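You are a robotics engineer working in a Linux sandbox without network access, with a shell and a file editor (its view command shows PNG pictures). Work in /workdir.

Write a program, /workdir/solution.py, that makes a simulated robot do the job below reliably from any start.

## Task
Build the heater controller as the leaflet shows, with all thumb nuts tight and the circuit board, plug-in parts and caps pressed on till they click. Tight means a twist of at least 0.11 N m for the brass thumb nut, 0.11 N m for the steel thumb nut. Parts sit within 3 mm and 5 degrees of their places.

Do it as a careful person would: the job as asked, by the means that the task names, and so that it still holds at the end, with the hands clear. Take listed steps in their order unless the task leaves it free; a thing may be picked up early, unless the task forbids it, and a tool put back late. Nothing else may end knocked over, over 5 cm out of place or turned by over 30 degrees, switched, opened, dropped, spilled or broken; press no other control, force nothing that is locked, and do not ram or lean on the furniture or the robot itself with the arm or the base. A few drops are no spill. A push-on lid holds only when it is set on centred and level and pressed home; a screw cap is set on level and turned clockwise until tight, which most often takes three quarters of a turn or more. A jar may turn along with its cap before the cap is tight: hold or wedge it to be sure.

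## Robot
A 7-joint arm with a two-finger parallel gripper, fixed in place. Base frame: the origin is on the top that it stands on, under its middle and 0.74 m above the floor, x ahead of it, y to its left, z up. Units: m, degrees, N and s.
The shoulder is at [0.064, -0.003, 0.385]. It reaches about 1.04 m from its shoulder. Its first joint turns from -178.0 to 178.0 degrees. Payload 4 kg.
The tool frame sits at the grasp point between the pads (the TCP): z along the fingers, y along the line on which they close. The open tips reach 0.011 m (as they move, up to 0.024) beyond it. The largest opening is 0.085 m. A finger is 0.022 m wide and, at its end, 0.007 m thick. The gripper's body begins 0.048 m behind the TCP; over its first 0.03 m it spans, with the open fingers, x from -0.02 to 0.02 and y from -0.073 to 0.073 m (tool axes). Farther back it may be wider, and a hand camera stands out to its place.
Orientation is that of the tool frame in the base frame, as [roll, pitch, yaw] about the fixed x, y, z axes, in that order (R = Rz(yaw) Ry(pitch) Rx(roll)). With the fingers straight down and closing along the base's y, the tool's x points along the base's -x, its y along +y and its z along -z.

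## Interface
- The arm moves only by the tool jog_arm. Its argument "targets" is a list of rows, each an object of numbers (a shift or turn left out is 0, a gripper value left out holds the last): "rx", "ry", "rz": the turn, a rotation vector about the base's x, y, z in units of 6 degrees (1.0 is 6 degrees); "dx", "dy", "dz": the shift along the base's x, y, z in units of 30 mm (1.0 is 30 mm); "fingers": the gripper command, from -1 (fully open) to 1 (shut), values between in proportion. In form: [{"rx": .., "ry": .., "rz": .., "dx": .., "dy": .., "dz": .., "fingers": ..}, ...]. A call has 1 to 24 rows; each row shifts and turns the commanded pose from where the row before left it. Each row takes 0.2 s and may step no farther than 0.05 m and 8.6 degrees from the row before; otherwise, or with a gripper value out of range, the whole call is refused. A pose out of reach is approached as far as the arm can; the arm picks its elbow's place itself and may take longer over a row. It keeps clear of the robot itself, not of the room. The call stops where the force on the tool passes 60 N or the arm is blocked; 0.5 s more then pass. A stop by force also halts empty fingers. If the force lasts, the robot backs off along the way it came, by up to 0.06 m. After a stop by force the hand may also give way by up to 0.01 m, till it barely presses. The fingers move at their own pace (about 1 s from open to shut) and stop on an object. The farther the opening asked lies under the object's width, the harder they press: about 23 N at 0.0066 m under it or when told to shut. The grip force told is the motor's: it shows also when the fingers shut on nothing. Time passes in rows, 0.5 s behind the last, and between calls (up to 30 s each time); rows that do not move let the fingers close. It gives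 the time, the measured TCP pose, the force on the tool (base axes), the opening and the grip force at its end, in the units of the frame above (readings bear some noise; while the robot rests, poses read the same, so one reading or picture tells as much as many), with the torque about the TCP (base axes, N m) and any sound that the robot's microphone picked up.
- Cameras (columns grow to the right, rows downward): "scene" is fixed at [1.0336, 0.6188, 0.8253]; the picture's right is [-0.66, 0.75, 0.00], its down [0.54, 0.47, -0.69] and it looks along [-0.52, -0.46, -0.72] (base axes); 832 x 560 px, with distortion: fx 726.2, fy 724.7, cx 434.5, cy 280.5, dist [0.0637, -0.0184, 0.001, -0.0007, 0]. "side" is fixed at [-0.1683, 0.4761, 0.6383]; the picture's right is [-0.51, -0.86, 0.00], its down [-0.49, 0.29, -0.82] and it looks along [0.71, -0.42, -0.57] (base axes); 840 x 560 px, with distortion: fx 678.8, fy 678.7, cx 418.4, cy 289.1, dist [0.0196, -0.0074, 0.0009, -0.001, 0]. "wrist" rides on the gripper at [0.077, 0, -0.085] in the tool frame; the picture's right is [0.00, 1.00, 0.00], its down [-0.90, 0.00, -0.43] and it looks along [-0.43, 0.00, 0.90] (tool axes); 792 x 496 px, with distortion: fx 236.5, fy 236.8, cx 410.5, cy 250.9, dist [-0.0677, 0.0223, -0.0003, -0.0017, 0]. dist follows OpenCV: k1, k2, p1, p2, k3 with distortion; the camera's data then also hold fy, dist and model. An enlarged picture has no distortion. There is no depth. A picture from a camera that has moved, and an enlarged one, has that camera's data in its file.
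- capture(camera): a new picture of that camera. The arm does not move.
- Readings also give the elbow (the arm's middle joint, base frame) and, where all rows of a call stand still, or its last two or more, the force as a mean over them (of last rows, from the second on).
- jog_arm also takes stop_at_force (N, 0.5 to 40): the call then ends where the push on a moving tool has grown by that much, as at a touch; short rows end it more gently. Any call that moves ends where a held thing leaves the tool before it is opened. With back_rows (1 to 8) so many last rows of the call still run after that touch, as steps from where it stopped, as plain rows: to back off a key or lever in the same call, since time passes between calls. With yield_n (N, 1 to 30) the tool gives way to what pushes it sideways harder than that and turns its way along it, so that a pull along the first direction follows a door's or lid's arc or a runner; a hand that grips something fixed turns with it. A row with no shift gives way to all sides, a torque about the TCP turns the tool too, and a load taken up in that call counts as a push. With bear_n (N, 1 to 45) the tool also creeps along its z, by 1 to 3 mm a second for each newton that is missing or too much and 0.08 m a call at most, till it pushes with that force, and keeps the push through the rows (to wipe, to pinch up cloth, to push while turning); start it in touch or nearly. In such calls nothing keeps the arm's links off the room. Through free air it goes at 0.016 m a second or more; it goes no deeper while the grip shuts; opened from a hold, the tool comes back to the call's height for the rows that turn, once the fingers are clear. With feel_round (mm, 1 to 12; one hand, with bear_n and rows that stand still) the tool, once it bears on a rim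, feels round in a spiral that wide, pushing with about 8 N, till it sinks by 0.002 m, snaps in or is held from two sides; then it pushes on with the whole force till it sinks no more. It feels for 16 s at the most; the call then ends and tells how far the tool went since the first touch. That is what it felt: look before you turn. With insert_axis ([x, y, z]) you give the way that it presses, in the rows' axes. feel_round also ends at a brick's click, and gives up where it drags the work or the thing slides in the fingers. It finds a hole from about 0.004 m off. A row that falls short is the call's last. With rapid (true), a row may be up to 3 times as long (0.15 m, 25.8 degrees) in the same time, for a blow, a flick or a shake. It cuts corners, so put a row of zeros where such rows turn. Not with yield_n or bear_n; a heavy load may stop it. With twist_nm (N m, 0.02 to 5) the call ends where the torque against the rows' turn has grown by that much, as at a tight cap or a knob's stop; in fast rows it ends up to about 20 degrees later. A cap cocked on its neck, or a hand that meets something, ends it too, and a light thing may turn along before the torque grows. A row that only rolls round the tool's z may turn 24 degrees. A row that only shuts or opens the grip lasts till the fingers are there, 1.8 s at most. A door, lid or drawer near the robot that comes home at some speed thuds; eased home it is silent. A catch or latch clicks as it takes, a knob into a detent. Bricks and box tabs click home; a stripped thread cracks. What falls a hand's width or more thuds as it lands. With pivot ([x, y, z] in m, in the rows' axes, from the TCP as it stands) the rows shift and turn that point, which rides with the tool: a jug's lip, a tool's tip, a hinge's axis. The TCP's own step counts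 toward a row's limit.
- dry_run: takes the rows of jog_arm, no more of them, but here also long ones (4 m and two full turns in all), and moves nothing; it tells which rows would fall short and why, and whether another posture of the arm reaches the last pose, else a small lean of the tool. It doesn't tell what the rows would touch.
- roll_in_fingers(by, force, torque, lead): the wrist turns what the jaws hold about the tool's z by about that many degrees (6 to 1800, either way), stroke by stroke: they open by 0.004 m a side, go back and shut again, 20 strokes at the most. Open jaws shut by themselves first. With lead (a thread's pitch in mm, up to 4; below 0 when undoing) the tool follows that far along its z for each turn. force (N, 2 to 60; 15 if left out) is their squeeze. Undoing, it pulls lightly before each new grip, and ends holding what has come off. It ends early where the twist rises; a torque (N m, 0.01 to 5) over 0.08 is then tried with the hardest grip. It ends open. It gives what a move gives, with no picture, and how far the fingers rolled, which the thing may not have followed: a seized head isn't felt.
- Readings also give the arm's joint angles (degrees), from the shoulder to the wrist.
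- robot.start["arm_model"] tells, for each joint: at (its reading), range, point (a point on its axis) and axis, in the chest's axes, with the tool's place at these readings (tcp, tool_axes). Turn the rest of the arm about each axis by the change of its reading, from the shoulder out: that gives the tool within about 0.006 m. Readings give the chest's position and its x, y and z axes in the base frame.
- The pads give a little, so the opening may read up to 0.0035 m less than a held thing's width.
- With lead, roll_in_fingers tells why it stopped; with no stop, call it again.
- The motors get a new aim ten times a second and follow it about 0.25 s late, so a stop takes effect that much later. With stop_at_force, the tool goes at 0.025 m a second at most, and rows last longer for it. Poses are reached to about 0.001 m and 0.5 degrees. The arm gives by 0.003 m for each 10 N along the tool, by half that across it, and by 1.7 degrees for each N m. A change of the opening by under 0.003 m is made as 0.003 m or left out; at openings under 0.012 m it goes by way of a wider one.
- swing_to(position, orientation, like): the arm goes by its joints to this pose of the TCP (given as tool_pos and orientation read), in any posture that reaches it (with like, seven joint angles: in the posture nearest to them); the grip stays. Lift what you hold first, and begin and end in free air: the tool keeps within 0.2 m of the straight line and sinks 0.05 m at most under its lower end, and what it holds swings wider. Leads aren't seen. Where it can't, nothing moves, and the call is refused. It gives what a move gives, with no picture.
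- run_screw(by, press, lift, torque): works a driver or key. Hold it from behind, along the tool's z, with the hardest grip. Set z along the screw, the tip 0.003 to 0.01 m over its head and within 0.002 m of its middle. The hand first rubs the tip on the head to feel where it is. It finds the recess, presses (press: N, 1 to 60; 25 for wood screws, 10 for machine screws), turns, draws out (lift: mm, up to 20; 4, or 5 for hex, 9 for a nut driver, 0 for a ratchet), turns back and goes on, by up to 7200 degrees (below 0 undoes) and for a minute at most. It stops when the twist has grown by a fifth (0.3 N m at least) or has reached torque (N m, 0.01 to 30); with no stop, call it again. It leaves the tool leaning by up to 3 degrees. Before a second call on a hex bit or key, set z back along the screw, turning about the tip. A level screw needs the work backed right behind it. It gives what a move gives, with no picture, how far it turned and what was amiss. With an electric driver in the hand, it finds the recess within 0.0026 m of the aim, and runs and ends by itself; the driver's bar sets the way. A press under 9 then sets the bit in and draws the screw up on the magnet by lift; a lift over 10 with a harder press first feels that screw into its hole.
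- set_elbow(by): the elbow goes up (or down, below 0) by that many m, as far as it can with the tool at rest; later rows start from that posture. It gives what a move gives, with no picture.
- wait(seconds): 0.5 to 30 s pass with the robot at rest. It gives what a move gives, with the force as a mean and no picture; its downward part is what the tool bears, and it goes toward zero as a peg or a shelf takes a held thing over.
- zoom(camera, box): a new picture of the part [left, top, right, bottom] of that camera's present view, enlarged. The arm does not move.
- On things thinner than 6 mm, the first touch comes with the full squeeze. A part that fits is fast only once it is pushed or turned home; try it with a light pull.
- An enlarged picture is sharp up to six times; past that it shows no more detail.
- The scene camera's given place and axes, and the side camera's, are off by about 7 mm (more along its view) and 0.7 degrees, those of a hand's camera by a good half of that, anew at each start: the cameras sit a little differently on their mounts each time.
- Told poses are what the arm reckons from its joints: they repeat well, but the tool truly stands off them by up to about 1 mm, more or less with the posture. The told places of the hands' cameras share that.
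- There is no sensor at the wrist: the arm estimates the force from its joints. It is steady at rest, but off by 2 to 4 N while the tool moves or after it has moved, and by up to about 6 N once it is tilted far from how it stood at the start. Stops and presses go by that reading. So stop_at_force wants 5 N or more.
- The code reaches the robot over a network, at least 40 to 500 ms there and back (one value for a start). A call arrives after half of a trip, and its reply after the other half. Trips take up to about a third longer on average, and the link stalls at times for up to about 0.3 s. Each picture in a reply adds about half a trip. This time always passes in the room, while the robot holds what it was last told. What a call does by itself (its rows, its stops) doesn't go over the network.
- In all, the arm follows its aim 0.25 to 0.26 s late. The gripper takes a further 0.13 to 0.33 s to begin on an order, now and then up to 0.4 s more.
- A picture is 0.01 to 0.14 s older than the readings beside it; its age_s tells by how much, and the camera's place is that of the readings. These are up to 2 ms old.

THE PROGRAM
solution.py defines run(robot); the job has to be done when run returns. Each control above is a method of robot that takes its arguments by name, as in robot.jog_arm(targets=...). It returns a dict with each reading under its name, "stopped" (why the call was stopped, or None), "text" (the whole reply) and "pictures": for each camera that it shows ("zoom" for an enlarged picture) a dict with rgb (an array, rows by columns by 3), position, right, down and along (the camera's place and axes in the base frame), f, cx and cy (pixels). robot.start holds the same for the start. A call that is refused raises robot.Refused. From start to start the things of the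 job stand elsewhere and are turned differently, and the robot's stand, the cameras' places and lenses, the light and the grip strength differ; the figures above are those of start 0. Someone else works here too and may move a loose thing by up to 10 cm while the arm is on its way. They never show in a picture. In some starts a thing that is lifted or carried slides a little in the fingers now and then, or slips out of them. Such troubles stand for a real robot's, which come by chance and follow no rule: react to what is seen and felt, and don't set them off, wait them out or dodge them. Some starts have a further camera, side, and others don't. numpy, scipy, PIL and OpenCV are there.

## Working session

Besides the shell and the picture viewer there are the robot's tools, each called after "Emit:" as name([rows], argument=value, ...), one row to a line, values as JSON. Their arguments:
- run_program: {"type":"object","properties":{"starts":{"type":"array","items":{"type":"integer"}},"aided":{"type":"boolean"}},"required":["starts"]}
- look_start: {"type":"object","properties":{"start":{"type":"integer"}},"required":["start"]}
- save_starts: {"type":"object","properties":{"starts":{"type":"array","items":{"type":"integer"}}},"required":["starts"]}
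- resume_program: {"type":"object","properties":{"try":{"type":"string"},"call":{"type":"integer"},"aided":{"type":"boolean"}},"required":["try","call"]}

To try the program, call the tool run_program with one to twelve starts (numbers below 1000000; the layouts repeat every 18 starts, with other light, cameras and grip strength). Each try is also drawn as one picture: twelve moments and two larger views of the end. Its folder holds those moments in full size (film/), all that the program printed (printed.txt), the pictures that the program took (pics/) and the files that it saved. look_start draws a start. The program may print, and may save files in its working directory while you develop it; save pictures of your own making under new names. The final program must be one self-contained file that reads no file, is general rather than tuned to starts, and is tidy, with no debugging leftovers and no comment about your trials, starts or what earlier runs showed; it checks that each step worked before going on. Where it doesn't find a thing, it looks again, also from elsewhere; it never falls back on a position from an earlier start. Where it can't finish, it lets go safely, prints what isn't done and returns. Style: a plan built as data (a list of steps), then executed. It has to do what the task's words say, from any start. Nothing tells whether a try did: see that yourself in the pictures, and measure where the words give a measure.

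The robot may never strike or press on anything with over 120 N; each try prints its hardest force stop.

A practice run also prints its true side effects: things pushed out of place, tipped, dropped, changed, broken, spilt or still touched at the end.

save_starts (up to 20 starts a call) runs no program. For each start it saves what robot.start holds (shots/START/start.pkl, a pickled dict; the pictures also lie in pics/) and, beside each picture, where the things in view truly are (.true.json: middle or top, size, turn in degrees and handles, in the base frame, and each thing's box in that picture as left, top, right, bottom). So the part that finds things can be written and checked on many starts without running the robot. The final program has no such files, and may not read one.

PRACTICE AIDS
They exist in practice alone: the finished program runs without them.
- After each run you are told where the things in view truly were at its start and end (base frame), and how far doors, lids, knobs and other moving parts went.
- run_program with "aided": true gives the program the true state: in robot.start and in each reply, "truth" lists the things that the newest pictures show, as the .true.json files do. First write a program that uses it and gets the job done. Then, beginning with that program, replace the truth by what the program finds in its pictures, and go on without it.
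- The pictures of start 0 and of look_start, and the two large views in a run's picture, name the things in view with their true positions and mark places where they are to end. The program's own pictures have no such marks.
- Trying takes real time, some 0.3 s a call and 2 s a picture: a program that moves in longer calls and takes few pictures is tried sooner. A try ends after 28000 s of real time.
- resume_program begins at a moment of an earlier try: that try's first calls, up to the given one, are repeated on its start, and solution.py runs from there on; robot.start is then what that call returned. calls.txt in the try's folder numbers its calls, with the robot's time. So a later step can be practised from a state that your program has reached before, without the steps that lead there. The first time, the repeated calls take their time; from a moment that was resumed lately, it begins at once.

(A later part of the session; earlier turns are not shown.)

View /tmp/o.png

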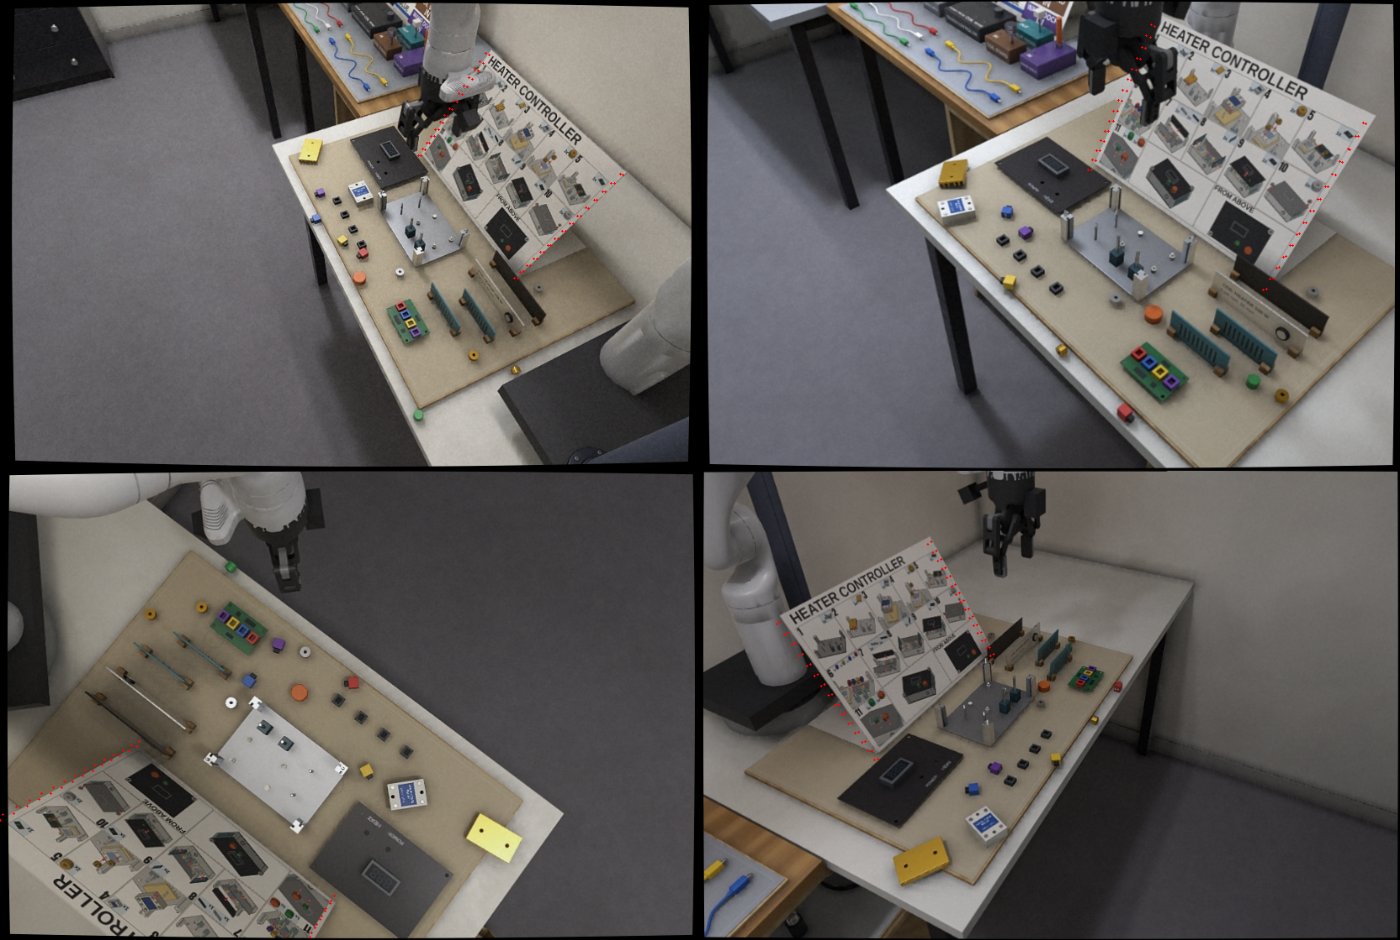

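```bash
cd /workdir; wc -l src/*; cat src/50_bench.py
```

```text
   210 src/10_geometry.py
   308 src/20_models.py
   300 src/30_vision.py
   207 src/35_finder.py
   214 src/40_arm.py
   430 src/50_bench.py
   254 src/60_grasps.py
   323 src/70_skills.py
    59 src/80_plan.py
  2305 total


# --------------------------------------------------------------------------------- the work place

FREE_AIR = 0.025
BENCH_PLACES = [(x, 0.13) for x in (-0.3, -0.1, 0.1, 0.3)] + [(x, -0.07) for x in (0.3, 0.1, -0.1, -0.3)]
OUTER_PLACES = [(-0.32, -0.22), (0.32, -0.22)]
ROUND_ABOUT = np.array([(0, 0), (0.07, 0), (-0.035, 0.06), (-0.035, -0.06)])
SURE_ENOUGH, QUITE_SURE = 0.48, 0.65    # shares of a part's edges that show where they should
LAYERS = (10, 24, 46, 68)           # heights over the mat at which to look for a part, mm


@dataclass(eq=False)
class Part(Body):
    """One of the kit's parts; its pose is None while it isn't known."""
    name: str = ""
    started: bool = False           # it stands on its stud or in its socket, but isn't fast yet
    seated: bool = False
    oriented: bool = True           # it is known which way round it is
    score: float = 0.0              # how well its edges matched when it was last seen closely
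    doubted: np.ndarray = None      # where it last failed to show from right above
    haunt: np.ndarray = None        # where on the bench it was last thought to be

    @property
    def kind(self):
        return KINDS[self.name]

    @property
    def guises(self):
        """The poses that fit the part equally: a panel without a mark has no top."""
        return [self.pose @ flip for flip in FLIPS[:2 if self.kind.is_panel and not self.kind.mark else 1]]


class Workplace:
    """What the robot knows of its bench, and how it gets about there."""

    def __init__(self, robot, names):
        self.hand, self.arm = Hand(robot), Arm(robot.start)
        self.chassis, self.bench = Body(chassis_shape(), None), Body(bench_shape(), None)
        self.parts = [Part(KINDS[name].shape, None, name=name) for name in names]
        self.fixtures, self.feet, self.gains = [], [], np.ones(3)
        self.misses = []            # poses of the hand that were tried in vain

    @property
    def held(self):
        return next((part for part in self.parts if part.held), None)

    @property
    def level(self):
        """The height of the mat's top."""
        return self.bench.pose[2, 3] + MAT_TOP * MM

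    @property
    def firm(self):
        """The things whose places are not in doubt."""
        return self.fixtures + [part for part in self.parts if part.seated]

    def obstacles(self, *but):
        placed = [part for part in self.parts if part.pose is not None and not part.held]
        return [body for body in self.fixtures + placed if body not in but]

    def balls(self, opening):
        """The hand with what it holds, as balls in the tool's frame."""
        if self.held is None:
            return hand_balls(opening)
        points = apply(self.held.pose, np.vstack([self.held.shape.corners, self.held.shape.edges[::5, :3]]))
        return np.vstack([hand_balls(opening), np.column_stack([points, np.zeros(len(points))])])

    def gap(self, angles, balls):
        tool = self.arm.forward(angles)[0]
        return clearance(np.vstack([moved(tool, balls), self.arm.forearm_balls(angles)]), self.obstacles())

    def in_free_air(self, pose, angles, balls):
        """The pose, raised until the hand is well clear of everything: (gap, pose, angles)."""
        best = self.gap(angles, balls), pose, angles
        for height in (0.02, 0.04, 0.07):
            raised = self.arm.refine(shift(z=height) @ pose, angles) if best[0] < FREE_AIR else None
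            if raised is not None and self.arm.strain(raised) < np.inf and self.gap(raised, balls) > best[0] + 0.003:
                best = self.gap(raised, balls), shift(z=height) @ pose, raised
        return best

    def swing(self, goal, angles):
        """Swings the arm into this posture; where the robot refuses, in stages, and else by straight moves."""
        hand = self.hand
        for share in (1, 0.8, 1, 0.5, 1, 0.3, 1):
            stop = hand.angles + share * (angles - hand.angles)
            with suppress(NoWay):
                stopped = hand.swing(goal if share == 1 else self.arm.forward(stop)[0], stop)
                if stopped or share == 1:
                    return stopped
        stops = [self.arm.forward(stop)[0] for stop in np.linspace(hand.angles, angles, 6)[1:-1]] + [goal]
        if not any(hand.move(stop) for stop in stops) and apart(hand.tool, goal)[0] > 0.005:
            raise NoWay("the arm can't reach its goal")
        return hand.reply["stopped"]

    def routes(self, start, end):
        """Ways by the joints from one posture to another: straight, with the arm lifted, and by other detours."""
        def stops(least):
            return np.linspace(start, end, int(np.degrees(np.abs(end - start)[:6].max()) / 50) + least)

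        arm, lifted, chance = self.arm, np.radians([0, -1, 0, 0, 0, 0, 0]), np.random.default_rng(0)
        yield [start, *stops(2)[1:-1], end]
        yield from ([start, *(stops(3)[1:-1] + degrees * lifted), end] for degrees in (8, 16))
        yield from ([start, *(stops(3) + degrees * lifted), end] for degrees in (12, 25, 40))
        tools = [arm.forward(stop)[0] for stop in stops(4)]
        line = np.linspace(tools[0][:3, 3], tools[-1][:3, 3], len(tools))
        for offset in [0.04 * UP, 0.1 * UP, 0.18 * UP, *chance.normal(0.13 * UP, 0.07, (60, 3))]:
            way = [arm.refine(frame(point + offset, tool[:3, :3]), stop)
                   for point, tool, stop in zip(line, tools, stops(4))]
            if all(stop is not None and arm.within_limits(stop) for stop in way):
                yield [start, *way, end]
        for detour in chance.normal(0, 0.25, (60, 7)):
            if all(map(arm.within_limits, stops(3) + detour)):
                yield [start, *(stops(3) + detour), end]

    def travel(self, goal, angles):
        """Rises clear, swings over by the joints along a clear way, and sinks to the goal."""
        if angles is None:
            raise NoWay("the place is out of reach")
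        hand, balls = self.hand, self.balls(self.hand.width)
        first_gap, first, start = self.in_free_air(hand.aim, hand.angles, balls)
        last_gap, last, end = self.in_free_air(goal, angles, balls)
        needed = min(FREE_AIR, first_gap - 0.003, last_gap - 0.003)
        for route in self.routes(start, end):
            path = np.vstack([np.linspace(a, b, 12) for a, b in zip(route, route[1:])])
            if all(self.gap(each, balls) >= needed for each in path):
                break
        else:
            raise NoWay("there is no clear way for the arm")
        stopped = first is not hand.aim and hand.move(first, 0.012)
        for stop in route[1:]:
            stopped = stopped or self.swing(last if stop is end else self.arm.forward(stop)[0], stop)
        if stopped or last is not goal and hand.move(goal, 0.012):
            raise Trouble(f"the arm was stopped on its way ({hand.reply['stopped']})")

    def viewpoint(self, target, distance, yaws, tilts=(0, 15, 30, -15, -30), bias=12):
        """The easiest pose that has the target that far from the camera, bias degrees off the fingers' way."""
        balls, best = self.balls(self.hand.width), (np.inf, None, None)
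        sight = self.hand.mount[:3, 3] + distance * turn("y", -bias)[:3, 2]
        for (rank, yaw), tilt in itertools.product(enumerate(yaws), tilts):
            pose = shift(*target) @ hand_down(yaw, tilt) @ shift(*-sight)
            cost = 4 * rank + abs(tilt - tilts[0])
            strain, angles = self.arm.posture([pose]) if cost < best[0] else (np.inf, None)
            if cost + strain < best[0] and self.gap(angles, balls) > 0.025:
                best = cost + strain, pose, angles
        if best[1] is None:
            raise NoWay("there is no place to look from")
        return best[1:]

    def outward(self, point):
        """Yaws for the hand at a point, with the camera away from the arm's column first."""
        bearing = np.degrees(np.arctan2(*(point[:2] - self.arm.shoulder[:2])[::-1]))
        return bearing + np.array([0, 40, -40, 80, -80, 120, -120, 160, -160])

    def find_chassis(self):
        """Finds the chassis in the first pictures, or else in new ones from high above."""
        pictures = self.hand.robot.start["pictures"]
        sightings = [find_chassis(View(pictures["wrist"]).on_hand(MOUNT, OPEN))]
        if sightings[0][0] < 0.5:
            sightings += [find_chassis(View(pictures[name])) for name in pictures if name != "wrist"]
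        for bearing in (0, -45, 45, -90, 90):
            if max(score for score, _ in sightings) >= 0.5:
                break
            self.hand.rise(0.45 - self.hand.tool[2, 3])
            overview = turn("z", bearing) @ shift(0.45, 0, 0.45) @ hand_down(0, 15)
            self.travel(overview, self.arm.posture([overview])[1])
            sightings.append(find_chassis(self.hand.look()))
        score, pose = max(sightings, key=lambda sighting: sighting[0])
        if score < 0.5:
            raise Trouble("the chassis was not found")
        self.anchor(shift(*pose[:2, 3], (MAT_THICKNESS - MAT_TOP) * MM) @ turn("z", heading(pose)))

    def anchor(self, pose):
        """Sets the chassis and the bench's fixed things round it."""
        self.chassis.pose = self.bench.pose = pose
        self.fixtures = [self.chassis, self.bench, Body(holders_shape(), pose),
                         Body(leaflet_shape(), pose @ LEAFLET_PLACE), Body(stand_shape(), np.eye(4))]

    def follow_chassis(self, views):
        """Notes where the fixed cameras show the chassis, which stands loose, and all that sits on it."""
        riders = [self.chassis] + [part for part in self.parts if part.seated]
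        others = self.obstacles(self.chassis) + [part for part in self.parts if part.held]
        seen, sigma = Body(self.chassis.shape, self.chassis.pose), spread(1, 0.02, 0.01, 0.4)
        if not views or refine(views, seen, sigma, others, 0.002) < 0.35:
            views = [self.hand.look()] + self.hand.watch(seen.corners, 0.11)
            others, stayed = [body for body in others if body not in riders], Body(seen.shape, self.chassis.pose)
            turned = [self.chassis.pose @ turn("z", yaw) for yaw in np.arange(-30, 31, 1.5)]
            seen.pose = search(views, seen.shape, turned, grid(0.11, 0.002), 0.003, points=150)[0][1]
            if refine(views, seen, 5 * sigma, others, 0.003) < max(0.2, 1.5 * match(views, stayed, others)[0]):
                return
        change = seen.pose @ np.linalg.inv(self.chassis.pose)
        for body in riders:
            body.pose = change @ body.pose

    def sighted(self, body, views, *screens):
        """Where the hand camera shows a body, which the arm's small errors put a little off its true place."""
        seen = Body(body.shape, body.pose)
        refine(views, seen, spread(0.7, 0.3, 0.03, 0.1), [*screens] + self.obstacles(body, *screens), 0.0015)
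        return seen.pose

    def calibrate(self):
        """Looks at the chassis from all sides to learn its exact place and how the cameras sit."""
        views, overviews, hand, chassis = [], [], self.hand, self.chassis
        middle = apply(chassis.pose, [0, 0, 25 * MM])
        bearing = self.outward(middle)[0]
        hand.grip(0.06)
        overviews.append(hand.watch(chassis.corners, 0.035))
        for yaw, tilt in ((135, 0), (45, 20), (-45, -5), (-135, 15), (0, 0)):
            self.travel(*self.viewpoint(middle, 0.24, bearing + yaw + np.array([0, 15, -15]), (tilt, tilt + 10, 0)))
            views.append(hand.look(chassis.corners, 0.012))
            overviews.append(hand.watch(chassis.corners, 0.035))
        pads = [hand.look(apply(hand.tool, views[-1].hand.shape.corners[[0, 7, 80, 87]]), 0.012)]
        hand.mount = calibrate(views, pads, chassis, [sight_chassis([view], chassis, 0.021)[1] for view in views])
        if match(views, chassis)[0] < 0.5:
            raise Trouble("the chassis does not look as it should")
        self.anchor(chassis.pose)
        for name, pictures in zip(list(hand.outlooks), zip(*overviews)):
            score, pose = sight_chassis(pictures, chassis, 0.04)
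            hand.outlooks[name] = chassis.pose @ inverse(pose) @ hand.outlooks[name]
            if score < 0.3:
                del hand.outlooks[name]

    def levels(self, spot, kind, others):
        """The heights of the surfaces under this spot on which a part may lie."""
        heights, around = spot[2] - np.arange(-4, 26, 0.5) * MM, np.array([-0.01, 0, 0.01])
        inside = (gaps(lattice(spot[0] + around, spot[1] + around, heights), others) < 0).reshape(9, -1)
        levels = []
        for height in np.sort(heights[inside.argmax(1)][inside.any(1) & ~inside[:, 0]]):
            if not levels or height > levels[-1] + 0.003:
                levels.append(height)
        return levels + [level + kind.perch_height for level in levels[:1] if kind.perch]

    def sweep(self, places, side=0):
        """Pictures from high above these places of the bench."""
        views = []
        self.hand.grip(OPEN)
        for x, y in places:
            spot = apply(self.bench.pose, [x, y, MAT_TOP * MM])
            with suppress(NoWay):
                self.travel(*self.viewpoint(spot, 0.33, np.roll(self.outward(spot), -side), bias=6))
                views.append(self.hand.look(spot[None], 0.15))
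        return views

    def top_view(self, views, height):
        top = TopView(views, self.bench.pose, self.gains, height)
        for body in self.obstacles(self.bench):
            top.cover(body, all_of_it=False)
        return top

    def at_spots(self, views, top, kind, count):
        """How a part of this kind would lie at each of its likeliest spots: (score, pose)."""
        others = self.obstacles()
        for rank, spot in enumerate(top.spots(kind, count)):
            showing = [view for view in views if view.inside(view.project(spot), 3)] or views
            if levels := self.levels(spot, kind, others):
                score, pose = recognise(showing, kind, spot, levels, others, thorough=False)
                shown = match(showing, Body(kind.shape, pose), others)[1]
                yield score * min(1.0, shown / 160) ** 0.4 * 0.96 ** rank, pose

    def to_brink(self, point):
        """How far inside the table's edge a point is."""
        return np.min(np.array(TABLE_HIGH) * MM - apply(inverse(self.bench.pose), point)[:2])

    def sifted(self, views, kind, found):
        """The poses among those found that may be real, the likeliest first."""
        others, poses = self.obstacles(self.bench), []
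        for score, pose in sorted(found, key=lambda result: -result[0]):
            body = Body(kind.shape, pose)
            if (score > 0.26 and self.to_brink(body.middle) > -0.003
                    and not body.clashes(others + [Body(kind.shape, other) for other in poses])
                    and colour_share(views, body, kind.colour, self.gains, others) >= kind.tint):
                poses.append(pose)
        return poses

    def leads(self, views, kind, near):
        """Where these views may show a lost part: round their first one's middle if near, and else anywhere."""
        if not kind.is_panel:
            found = [each for height in LAYERS for each in self.at_spots(views, self.top_view(views, height), kind, 6)]
            yield from self.sifted(views, kind, found)[:4]
            return
        standing = find_panels(views, kind, self.bench.pose, self.obstacles())
        yield from self.sifted(views, kind, [each for each in standing if each[0] > 0.45])[:2]
        for first in views[:1] if near else views:
            nearest = sorted(views, key=lambda view: np.linalg.norm(view.eye - first.eye))[:4]
            found = find_fallen(nearest, kind, first.at_height(first.size / 2, self.level), 0.11, self.obstacles())
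            yield from self.sifted(nearest, kind, [each for each in found if near or each[0] > 0.5])[:3]

    def survey(self):
        """Looks over the whole bench and notes where each part seems to be."""
        views = self.sweep(BENCH_PLACES)
        self.gains = white_balance(views, self.bench.pose)
        top = self.top_view(views, LAYERS[0])
        top.cover(Body(Shape(3.0).solid(0, 0, 0, 20, 190, 130), self.chassis.pose))
        for name, kind in KINDS.items():
            parts = [part for part in self.parts if part.name == name]
            found = (find_panels(views, kind, self.bench.pose, self.obstacles()) if kind.is_panel
                     else self.at_spots(views, top, kind, len(parts) + 5))
            for part, pose in zip(parts, self.sifted(views, kind, found)):
                part.pose = pose
                top.cover(part)
                if kind.perch:
                    under = shift(*pose[:2, 3], self.level + kind.perch_height) @ turn("z", heading(pose))
                    self.fixtures.append(Body(kind.perch, under))
                if kind.is_panel:
                    part.pose = pose @ turn("z", 180 * round(heading(inverse(self.chassis.pose) @ pose) / 180))
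                    under = shift(*pose[:2, 3], self.level) @ turn("z", heading(pose))
                    self.feet.append(Body(feet_shape(kind.shape), under))
                    self.fixtures.append(self.feet[-1])
                    top.cover(self.feet[-1])

    def vantage(self, body, earlier, facing=None):
        """A pose from which the body shows well: from another side than in the earlier views, or from that side."""
        balls, others, best = self.balls(OPEN), self.obstacles(body), (np.inf, None, None)
        points, middle = body.middle + 0.7 * (body.corners[:8] - body.middle), body.middle
        for distance, tilt, yaw in itertools.product((0.18, 0.23), (0, 15, -15, 30, -30), self.outward(middle)):
            sight = self.hand.mount[:3, 3] + (distance + 0.6 * body.shape.radius) * turn("y", -28)[:3, 2]
            pose = shift(*middle) @ hand_down(yaw, tilt) @ shift(*-sight)
            eye = apply(pose, self.hand.mount[:3, 3])
            angles = [np.degrees(np.arccos(unit(eye - middle) @ unit(view.eye - middle))) for view in earlier]
            cost = 0.3 * abs(tilt) + 200 * (distance - 0.18) + sum(max(45 - angle, 0) for angle in angles)
            cost += 0 if facing is None else 200 * max(0.6 - unit(eye - middle) @ facing, 0)
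            if cost < best[0]:
                hidden = np.any([other.shape.hides(apply(inverse(other.pose), points), apply(inverse(other.pose), eye),
                                                   -MM) for other in others], axis=0)
                strain, joints = self.arm.posture([pose])
                cost += 80 * hidden.mean() + 0.5 * strain
                if cost < best[0] and self.gap(joints, balls) > 0.02:
                    best = cost, pose, joints
        if best[1] is None:
            raise NoWay("there is no place to look from")
        return best[1:]

    def close_ups(self, body, sides=(None, None)):
        views = []
        self.hand.grip(OPEN)
        for facing in sides:
            self.travel(*self.vantage(body, views, facing))
            views.append(self.hand.look(body.corners, 0.018))
        return views

    def fit_panel(self, part, views, others):
        """Settles how a panel stands or lies and, if its mark shows from any side, which way round it is."""
        score, loose = settle(views, part, others), Body(part.shape, part.pose)
        if score < 0.7:
            refine(views, loose, spread(3, 3, 4, 4), others, 0.006)
            score, part.pose = max((score, part.pose), (settle(views, loose, others), loose.pose),
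                                   key=lambda result: result[0])
        sheet = part.shape.middle + lattice(np.linspace(-0.85, 0.85, 19), [0], np.linspace(-1, 1, 7)) * part.shape.half
        sunk = gaps(apply(part.pose, sheet), self.firm).min() < -0.003
        score *= 0 if sunk else min(1.0, 1.6 * match(views, part, others)[1] / (match(views, part)[1] + 1))
        if part.kind.mark and score > 0.45:
            if not part.oriented:
                faces = [face for face in (part.pose[:3, 1], -part.pose[:3, 1]) if face[2] > -0.4]
                views = views + self.close_ups(part, faces)
            plainness, pose = find_mark(views, part.kind, part.pose, others)
            if plainness > 0.55:
                part.pose, part.oriented = pose, True
        return score

    def inspect(self, part):
        """Looks closely from two sides, settles how the part lies and tells whether it is there."""
        others, kind, spot = self.obstacles(part), part.kind, part.middle
        views = self.close_ups(part)
        if kind.is_panel:
            part.score = self.fit_panel(part, views, others)
        else:
            part.score = refine(views, part, spread(3, 3, 6, 6), others, 0.003)
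            if part.score < 0.7 or kind.is_small:
                levels = self.levels(spot, kind, others) or [self.level]
                part.score, part.pose = max((part.score, part.pose), recognise(views, kind, spot, levels, others),
                                            key=lambda result: result[0])
        return (part.score >= SURE_ENOUGH and colour_share(views, part, kind.colour, self.gains, others) >= kind.tint
                and not part.clashes([body for body in self.firm if body is not self.bench]))

    def guesses(self, part):
        """Gives the part each pose that it may have: its last, those seen round there and then anywhere.

        With each it tells how well a close look must bear it out to end the search.
        """
        if part.pose is not None:
            part.haunt = apply(inverse(self.bench.pose), part.middle)[:2]
            yield SURE_ENOUGH
        rounds = [] if part.haunt is None else [(part.haunt + ROUND_ABOUT, 0, True)]
        for places, side, near in rounds + [(BENCH_PLACES, 0, False), (BENCH_PLACES + OUTER_PLACES, 3, False)]:
            part.pose = None
            views = self.sweep(places, side)
            for part.pose in self.leads(views, part.kind, near) if views else ():
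                part.oriented = not part.kind.mark
                yield QUITE_SURE
                part.pose = None

    def locate(self, part):
        """Makes sure of the part's place. A sighting counts the less, the more grips have failed there."""
        sightings = []
        for needed in self.guesses(part):
            with suppress(NoWay):
                if self.inspect(part):
                    failures = sum(gaps(tool[None, :3, 3], [part])[0] < 0.025 for tool in self.misses)
                    sightings.append((part.score - 0.06 * failures, part.pose, part.score, part.oriented))
                    if sightings[-1][0] >= needed:
                        break
        if not sightings:
            raise Trouble(f"the {part.name} was not found")
        _, part.pose, part.score, part.oriented = max(sightings, key=lambda sighting: sighting[0])
        for other in self.obstacles(part, *self.firm):
            if other.clashes([part]) or part.clashes([other]):
                other.pose = None

    def check_neighbours(self, part):
        """Looks closely at the loose parts that seem to be in this part's way. Tells if there were any."""
        near = [other for other in self.parts if other in self.obstacles(part) and other.score == 0
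                and gaps(other.corners, [part]).min() < 0.03]
        for other in near:
            if other.pose is not None and not self.inspect(other):
                other.pose = None
        return bool(near)

    def empty_feet(self, part):
        panels = [other for other in self.parts if other in self.obstacles(part) and other.kind.is_panel]
        return [feet for feet in self.feet if all(apart(feet.pose, other.pose)[0] > 0.02 for other in panels)]

    def measure_feet(self, part):
        """Looks closely at the wooden feet that stand empty, so that a panel can be stood in one of them."""
        for feet in self.empty_feet(part):
            with suppress(NoWay):
                views, others = self.close_ups(feet), self.obstacles(feet)
                turned = [feet.pose @ turn("z", yaw) for yaw in np.arange(-2, 2.1, 0.5)]
                seen = Body(feet.shape, search(views, feet.shape, turned, grid(0.007, 0.0005), 0.001, others)[0][1])
                if refine(views, seen, spread(1, 0.3, 0.1, 0.5), others, 0.001) > 0.35:
                    feet.pose = seen.pose
```

```bash
cd /workdir; cat src/20_models.py
```

```text
# ----------------------------------------------------------------------------------------- the kit
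# A part's frame has its origin under its middle and z up, as the part sits in the finished controller.
# The chassis' frame lies on its plate: x towards the relay's end, y towards the front.

POST_TOP, STUD_TOP, LID_STUD_TOP, SHAFT_TOP, STANDOFF_TOP, PEG_TOP = 50.4, 41.4, 61.3, 63.7, 8.3, 16.3
STUDS = [(50, 24), (50, -24)]
LID_STUDS = [(89, 59), (-89, -59)]
SHAFTS = {"green": (-12, 34), "orange": (-56, 34)}
BOARD_MIDDLE = (-30, -20)
BOARD_HOLES = [(-37, -22), (-37, 22), (37, 22)]
SOCKETS = {"red": 31.5, "blue": 10.5, "yellow": -10.5, "purple": -31.5}
PANEL_HEIGHT, PANEL_THICKNESS, LONG_PANEL, SHORT_PANEL = 49.5, 2.85, 166.8, 106.5
MAT_TOP, MAT_THICKNESS = -6.3, 11.4
MAT_LOW, MAT_HIGH = (-359, -312), (360, 200)
TABLE_HIGH = (428, 225)


def chassis_shape():
    shape = Shape(3.0).patch(0, 0, 0, 189, 128.6).solid(0, 0, MAT_TOP, 0, 190, 130)
    profile = [(0, 0), (15.83, 0), (15.83, 2.97), (10.9, 2.97), (10.9, 6.81), (15.83, 6.81), (15.83, 15.83),
               (6.81, 15.83), (6.81, 10.9), (2.97, 10.9), (2.97, 15.83), (0, 15.83)]
    for i, j in itertools.product((-1, 1), (-1, 1)):
        top = [np.array([i * (94.93 - u), j * (64.93 - v), POST_TOP]) for u, v in profile]
        walls = [unit(np.cross(b - a, UP)) * i * j for a, b in zip(top, top[1:] + top[:1])]
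        for k, corner in enumerate(top):
            shape.line(corner, top[(k + 1) % len(top)], UP, walls[k])
            if k not in (3, 4, 8, 9):
                shape.line(corner - POST_TOP * UP, corner, walls[k], walls[k - 1])
        shape.solid(i * 87, j * 57, 0, POST_TOP, 15.9, 15.9)
        shape.cylinder(BOARD_MIDDLE[0] + 37 * i, BOARD_MIDDLE[1] + 22 * j, 0, STANDOFF_TOP, 9)
    for x, y in BOARD_HOLES:
        shape.solid(BOARD_MIDDLE[0] + x, BOARD_MIDDLE[1] + y, STANDOFF_TOP, PEG_TOP, 4, 4, cylinder=True)
    for x, y in SHAFTS.values():
        shape.box(x, y, 0, 26.7, 17.87, 17.87, rounding=1.05, foot=False)
    shape.pitch = 1.5
    for x, y in STUDS:
        shape.cylinder(x, y, 0, STUD_TOP, 4.46, chamfer=0.86)
    for x, y in SHAFTS.values():
        shape.cylinder(x, y, 26.7, SHAFT_TOP, 5.94, chamfer=1.0)
    shape.pitch = 0.8
    for x, y in LID_STUDS:
        shape.cylinder(x, y, POST_TOP, LID_STUD_TOP, 4.46, chamfer=0.86)
    return shape


def heat_sink_shape():
    shape = Shape(2.0).box(0, 0, 0, 12, 47.7, 79.7, foot=False)
    for k in (-1, 1):
        shape.ring(0, 24 * k, 12, 6.3).line((-20, 39.85 * k, 8), (20, 39.85 * k, 8), (0, k, 0))
        shape.line((23.85 * k, -39.85, 0), (23.85 * k, 39.85, 0), (k, 0, 0))
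    return shape


def relay_shape():
    shape = Shape(2.0).box(0, 0, 0, 20.2, 42.8, 59.8).patch(0, 0, 20.2, 35.9, 25.9)
    for k in (-1, 1):
        shape.ring(0, 24 * k, 20.2, 6.0).ring(15 * k, 22, 20.4, 6.9).ring(15 * k, -22, 20.4, 6.9)
    return shape


def board_shape():
    shape = Shape(2.0).box(0, 0, 0, 1.6, 83.9, 55.8, foot=False)
    for x, y in BOARD_HOLES:
        shape.ring(x, y, 1.6, 5.0)
    for x in SOCKETS.values():
        shape.box(x, 0, 1.6, 10.95, 15.75, 17.75, foot=False).patch(x, 0, 10.95, 8.6, 10.6)
    return shape


def plug_shape():
    return Shape(1.2).box(0, 0, 7, 23.9, 13.9, 17.9, rounding=0.8).box(0, 0, 0, 9, 7.9, 9.9, rounding=0.8)


def nut_shape():
    shape = Shape(1.2).cylinder(0, 0, 2.6, 12, 18.0, foot=True).ring(0, 0, 12, 5.6).ring(0, 0, 0, 5.6, facing=-1)
    return shape.cylinder(0, 0, 0, 3.6, 10.0, foot=True)


def cap_shape(diameter):
    shape = Shape(1.2).cylinder(0, 0, 0, 13.6, diameter, foot=True).ring(0, 0, 0, 6.8, facing=-1)
    shape.ring(0, 0, 8, diameter, facing=0, rim=True).ring(0, 0, 14.9, diameter - 2.4)
    return shape.solid(0, 0, 13.6, 14.9, diameter - 2.4, diameter - 2.4, cylinder=True)


def panel_shape(length):
    """A held panel shows edge-on, so its four corners are drawn densely."""
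    shape = Shape(3.0).box(0, 0, 0, PANEL_HEIGHT, length, PANEL_THICKNESS)
    shape.pitch = 0.3
    for i, k in itertools.product((-1, 1), (-1, 1)):
        x, z = i * length / 2, PANEL_HEIGHT * (1 + k) / 2
        shape.line((x, -1, z), (x, 1, z), (i, 0, 0), (0, 0, k))
    return shape


def border_shape(panel):
    """A panel drawn as a plain rectangle, with as many points on its ends as on its long sides."""
    shape, (x, _, z) = Shape(3.0).solid(0, 0, 0, PANEL_HEIGHT, 0, 0), panel.corners.max(0) / MM
    for a, b in (((-x, 0), (x, 0)), ((-x, z), (x, z)), ((-x, 0), (-x, z)), ((x, 0), (x, z))):
        shape.pitch = np.linalg.norm(np.subtract(a, b)) / 14
        shape.line((a[0], 0, a[1]), (b[0], 0, b[1]), (0, 1, 0), (0, -1, 0))
    return shape


def socket_mark():
    """The round socket on the silver panel's outer face, and its place there."""
    shape = Shape(1.2).ring(0, 0, 0, 15.6).ring(0, 0, 0, 20.5).solid(0, 0, -1, 0, 15, 15, cylinder=True)
    return shape, frame(np.array([-50, 6.4, PANEL_HEIGHT / 2]) * MM) @ turn("x", -90)


def inlet_mark():
    """The mains inlet on the black panel's outer face, and its place there."""
    shape = Shape(1.5).patch(0, 0, 0, 20, 12.6).patch(0, 0, 0, 27.5, 20).solid(0, 0, -1, 0, 20, 12)
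    return shape, frame(np.array([45, -5.4, PANEL_HEIGHT / 2]) * MM) @ turn("x", 90)


def lid_shape():
    shape = Shape(3.0).box(0, 0, 0, 2.5, 194.1, 133.9, foot=False)
    for x, y in LID_STUDS:
        shape.ring(x, y, 2.5, 6.35)
    for x, y in SHAFTS.values():
        shape.ring(x, y, 2.5, 8.3)
    return shape.box(7, -8, 2.5, 17.2, 54, 29.2, rounding=1.9, foot=False).patch(7, -8, 17.2, 46, 21.9)


def bench_shape():
    """The mat and the table, in the chassis' frame."""
    low, high, table = np.array(MAT_LOW), np.array(MAT_HIGH), MAT_TOP - MAT_THICKNESS
    shape = Shape(3.0).solid(*(low + high) / 2, table, MAT_TOP, *(high - low))
    return shape.solid(*(np.array(TABLE_HIGH) - 750), table - 30, table, 1500, 1500)


def leaflet_shape():
    return Shape(3.0).solid(0, -4, -5, 308, 430, 12)


def holders_shape():
    shape = Shape(3.0)
    for k in range(4):
        shape.solid(11.5 + 46.7 * k, 145, MAT_TOP, MAT_TOP + 9, 17, 20)
    return shape


def feet_shape(panel):
    """The wooden feet in which a panel stands."""
    shape = Shape(2.0)
    for i, j in itertools.product((-1, 1), (-1, 1)):
        shape.box(i * (panel.solids[0, 3] / MM - 7.7), j * 5.6, 0, 14, 14, 7, rounding=0.8, foot=False)
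    return shape


def perch_shape(height, x, length):
    """The two wooden bars on which a flat part lies, in that part's frame."""
    return Shape(3.0).solid(-x, 0, -height, 0, 8, length).solid(x, 0, -height, 0, 8, length)


@dataclass(eq=False)
class Pinch:
    """Two opposite faces to hold a part by. Its frame lies midway between them, with y across."""
    pose: np.ndarray
    width: float
    patch: np.ndarray               # points where the pads may bear
    most_tilt: int = 180            # how far the fingers may slant against its z
    bumps: np.ndarray = None        # points that the pads must keep off


def pinches(centre, width, length, height, yaws, roll=0):
    """Pinches across the faces of this size round the centre, all in mm."""
    x, z = (np.linspace(-size / 2, size / 2, int(size / 1.3) + 1) for size in (length, height))
    patch = lattice(x, [0], z) * MM
    return [Pinch(shift(*np.array(centre) * MM) @ turn("z", yaw) @ turn("x", roll), width * MM, patch) for yaw in yaws]


def round_pinches(diameter, low, high):
    return (pinches((0, 0, (low + high) / 2), diameter, 6, high - low, range(0, 360, 15))
            + pinches((0, 0, high / 2), high, 8, 8, [0], 90) + pinches((0, 0, high / 2), high, 8, 8, [0], -90))


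def panel_pinches(length):
    """Across a panel's faces at each of its four edges, and across its two long edges, squarely or askew."""
    middle, found = shift(z=PANEL_HEIGHT / 2 * MM), []
    marks = lattice(np.r_[-61:-30:3, 31:62:3], [0], np.arange(-10.5, 11, 3)) * MM
    for angle, pinch in itertools.product((0, 90, 180, 270), pinches((0, 0, -10), PANEL_THICKNESS, 22, 20, ALONG)):
        edge = middle @ turn("y", angle) @ shift(z=(length if angle % 180 else PANEL_HEIGHT) / 2 * MM)
        bumps = apply(inverse(edge @ pinch.pose) @ middle, marks) if length == LONG_PANEL else None
        found.append(replace(pinch, pose=edge @ pinch.pose, most_tilt=60, bumps=bumps))
    for x, roll, skew in itertools.product(np.linspace(-1, 1, 7) * (length / 2 - 12), (90, -90), range(-30, 31, 10)):
        c, s = np.cos(np.radians(skew)), np.sin(np.radians(abs(skew)))
        pinch, = pinches((0, 0, -s * PANEL_HEIGHT / 2), c * PANEL_HEIGHT + s * PANEL_THICKNESS, 22, PANEL_THICKNESS, [0])
        found.append(replace(pinch, pose=middle @ shift(x * MM) @ turn("x", roll + skew) @ pinch.pose,
                             most_tilt=10 if skew else 30))
    return found


@dataclass(eq=False)
class Kind:
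    """What a sort of part looks like, how it may lie and how it can be held."""
    shape: Shape
    colour: str
    patch: float                    # radius of the coloured patch that it shows from above, mm
    symmetry: int                   # how many like places it has in a turn about its z; 0 for a round part
    pinches: list
    rests: tuple = (("x", 0),)      # the turns that bring it from upright to each way that it may lie
    perch: Shape = None             # what keeps it off the mat at first
    tint: float = 0.3               # the least share of it that has its colour
    mark: tuple = None              # what tells which way round a panel is

    @property
    def is_panel(self):
        return self.patch == 0

    @property
    def perch_height(self):
        return -self.perch.lowest(UP) if self.perch else 0.0

    @property
    def is_small(self):
        return self.shape.radius < 0.03


MAT_COLOUR = np.array([0.75, 0.69, 0.57])
COLOURS = {    # least and greatest hue, saturation and value, in the light in which the mat has MAT_COLOUR
    "red": (-14, 11, 0.4, 1, 0.25, 3), "orange": (12, 29, 0.5, 1, 0.35, 3), "brass": (33, 66, 0.45, 1, 0.25, 3),
    "yellow": (38, 62, 0.45, 1, 0.4, 3), "gold": (35, 75, 0.05, 1, 0.7, 3), "green": (100, 152, 0.17, 1, 0.15, 3),
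    "teal": (100, 230, 0.06, 1, 0.1, 3), "blue": (205, 240, 0.25, 1, 0.2, 3), "purple": (252, 295, 0.22, 1, 0.2, 3),
    "steel": (-30, 330, 0, 0.17, 0.15, 3), "silver": (-30, 330, 0, 0.35, 0.38, 3),
    "black": (-30, 330, 0, 0.5, 0, 0.35), "glossy black": (-30, 330, 0, 0.17, 0, 0.6),
}
ALONG, ACROSS = (0, 180), (90, 270)
ANY_SIDE = (("x", 0), ("y", 90), ("x", 90), ("x", 180))
FLIPS = [shift(z=PANEL_HEIGHT / 2 * MM) @ turn("x", roll) @ turn("z", yaw) @ shift(z=-PANEL_HEIGHT / 2 * MM)
         for yaw in ALONG for roll in ALONG]
PLUG_PINCHES = (pinches((0, 0, 15.5), 17.9, 12, 15, ALONG) + pinches((0, 0, 15.5), 13.9, 16, 15, ACROSS)
                + pinches((0, 0, 12), 23.9, 7, 9, [0], 90) + pinches((0, 0, 12), 23.9, 7, 9, [0], -90))
KINDS = {
    "lid": Kind(lid_shape(), "glossy black", 60, 1, pinches((2, -8, 10), 29.2, 22, 14, ALONG),
                perch=perch_shape(8, 65, 100), tint=0),
    "circuit board": Kind(board_shape(), "green", 27, 1, pinches((0, 0, 6.3), 17.75, 22, 9, ALONG),
                          perch=perch_shape(7.7, 25, 40), tint=0),
    "vent panel": Kind(panel_shape(SHORT_PANEL), "teal", 0, 2, panel_pinches(SHORT_PANEL), tint=0.08),
    "silver panel": Kind(panel_shape(LONG_PANEL), "silver", 0, 1, panel_pinches(LONG_PANEL), mark=socket_mark()),
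    "black panel": Kind(panel_shape(LONG_PANEL), "black", 0, 1, panel_pinches(LONG_PANEL), mark=inlet_mark()),
    "heat sink": Kind(heat_sink_shape(), "gold", 23, 2,
                      pinches((0, 0, 6), 47.7, 56, 12, ACROSS) + pinches((0, 0, 6), 79.7, 30, 12, ALONG), tint=0),
    "relay": Kind(relay_shape(), "blue", 13, 2,
                  pinches((0, 0, 12), 42.8, 30, 16, ACROSS) + pinches((0, 0, 12), 59.8, 30, 16, ALONG), tint=0),
    "orange cap": Kind(cap_shape(28), "orange", 11, 0, round_pinches(28, 0, 14.9), ANY_SIDE),
    "green cap": Kind(cap_shape(18), "green", 8, 0, round_pinches(18, 0, 14.9), ANY_SIDE),
    **{f"{colour} plug": Kind(plug_shape(), colour, 8, 2, PLUG_PINCHES, ANY_SIDE) for colour in SOCKETS},
    "brass nut": Kind(nut_shape(), "brass", 8, 0, round_pinches(18, 2.6, 12), ANY_SIDE),
    "steel nut": Kind(nut_shape(), "steel", 8, 0, round_pinches(18, 2.6, 12), ANY_SIDE, tint=0.12),
}
LEAFLET_PLACE = shift(2 * MM, -122 * MM, -5 * MM) @ turn("x", 27.5)


# ---------------------------------------------------------------------------------------- the hand

OPEN = 0.085
MOUNT = shift(0.0768, 0, -0.0847) @ turn("y", -25.5) @ turn("z", 90)


def tip_reach(opening):
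    """How far the finger tips lie beyond the TCP; they swing forward on their links as they close."""
    return np.sqrt(0.0575 ** 2 - (opening / 2 - 0.0057) ** 2) - 0.0335


def hand_shape(opening):
    """What the hand camera sees of the hand."""
    shape, tip, gap = Shape(2.0), tip_reach(opening) / MM, opening / 2 / MM
    for k in (-1, 1):
        shape.pitch = 2.0
        for x, y in ((11, 6.66), (11, 1.57), (-10.7, 0)):
            shape.line((x, k * (gap + y), tip - 36), (x, k * (gap + y), tip - 8), (1, 0, 0))
        shape.pitch = 0.4
        shape.line((-4, k * gap, tip), (4, k * gap, tip), (1, 0, 0))
        shape.line((11, k * (gap + 1.9), tip - 37.15), (11, k * (gap + 6.3), tip - 37.15), (1, 0, 0))
        shape.solid(0, k * (gap + 3.33), tip - 37.2, tip, 21.7, 6.66)
        shape.solid(0, k * (gap + 11), tip - 50, tip - 6, 15, 10)
        for part in (0, 0.33, 0.66, 1):
            y, z = (1 - part) * (gap + 9) + part * 13, (1 - part) * (tip - 46) - part * 72
            shape.solid(0, k * y, z - 9, z + 9, 37, 16)
            shape.solid(0, k * (gap + 25 + part * (60 - gap - 25)), z - 12, z + 6, 28, 20)
    return shape.solid(0, 0, -150, -55, 40, 70).solid(0, 0, -150, -70, 75, 85)


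@cache
def hand_balls(opening):
    """The hand as balls (x, y, z, radius) in the tool's frame, for clearance."""
    tip, gap = tip_reach(opening) / MM, opening / 2 / MM
    finger = [lattice((-10, -5, 0, 5, 10), (gap + 1, gap + 6), tip - np.array([1, 6, 13, 21, 29, 36]), [1]),
              lattice((-4, 4), [gap + 10], tip - np.array([10, 18, 26, 34]), [5])]
    for part in (0, 0.33, 0.66, 1):
        y, z = (1 - part) * (gap + 9) + part * 13, (1 - part) * (tip - 45) - part * 75
        finger.append(lattice((-11, 0, 11), [y], [z], [9]))
        y, z = (1 - part) * (gap + 25) + part * (53 + 0.3 * gap), (1 - part) * (tip - 51) + part * (tip - 92)
        finger.append(lattice((-7, 7), [y], [z], [8]))
    finger = np.vstack(finger)
    body = [lattice([0], (-20, 0, 20), [-75], [22]), lattice([0], [0], (-105, -135, -170, -215, -260), [46]),
            lattice([-50], (-14, 14), (-88, -110), [16]), lattice([84], [0], [-97], [21]),
            lattice([58], [0], [-115], [16]), lattice([68], (-34, 0, 34), [-155], [20])]
    return np.vstack([finger, finger * (1, -1, 1, 1)] + body) * MM


def stand_shape():
    """The robot's own stand, mast and column, in the base frame."""
    shape = Shape(3.0).solid(20, 46, 66, 106, 206, 352).solid(0, 0, 0, 66, 196, 196, cylinder=True)
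    return shape.solid(-44, 174, 100, 1200, 80, 80, cylinder=True).solid(60, 0, 100, 330, 110, 110, cylinder=True)
```

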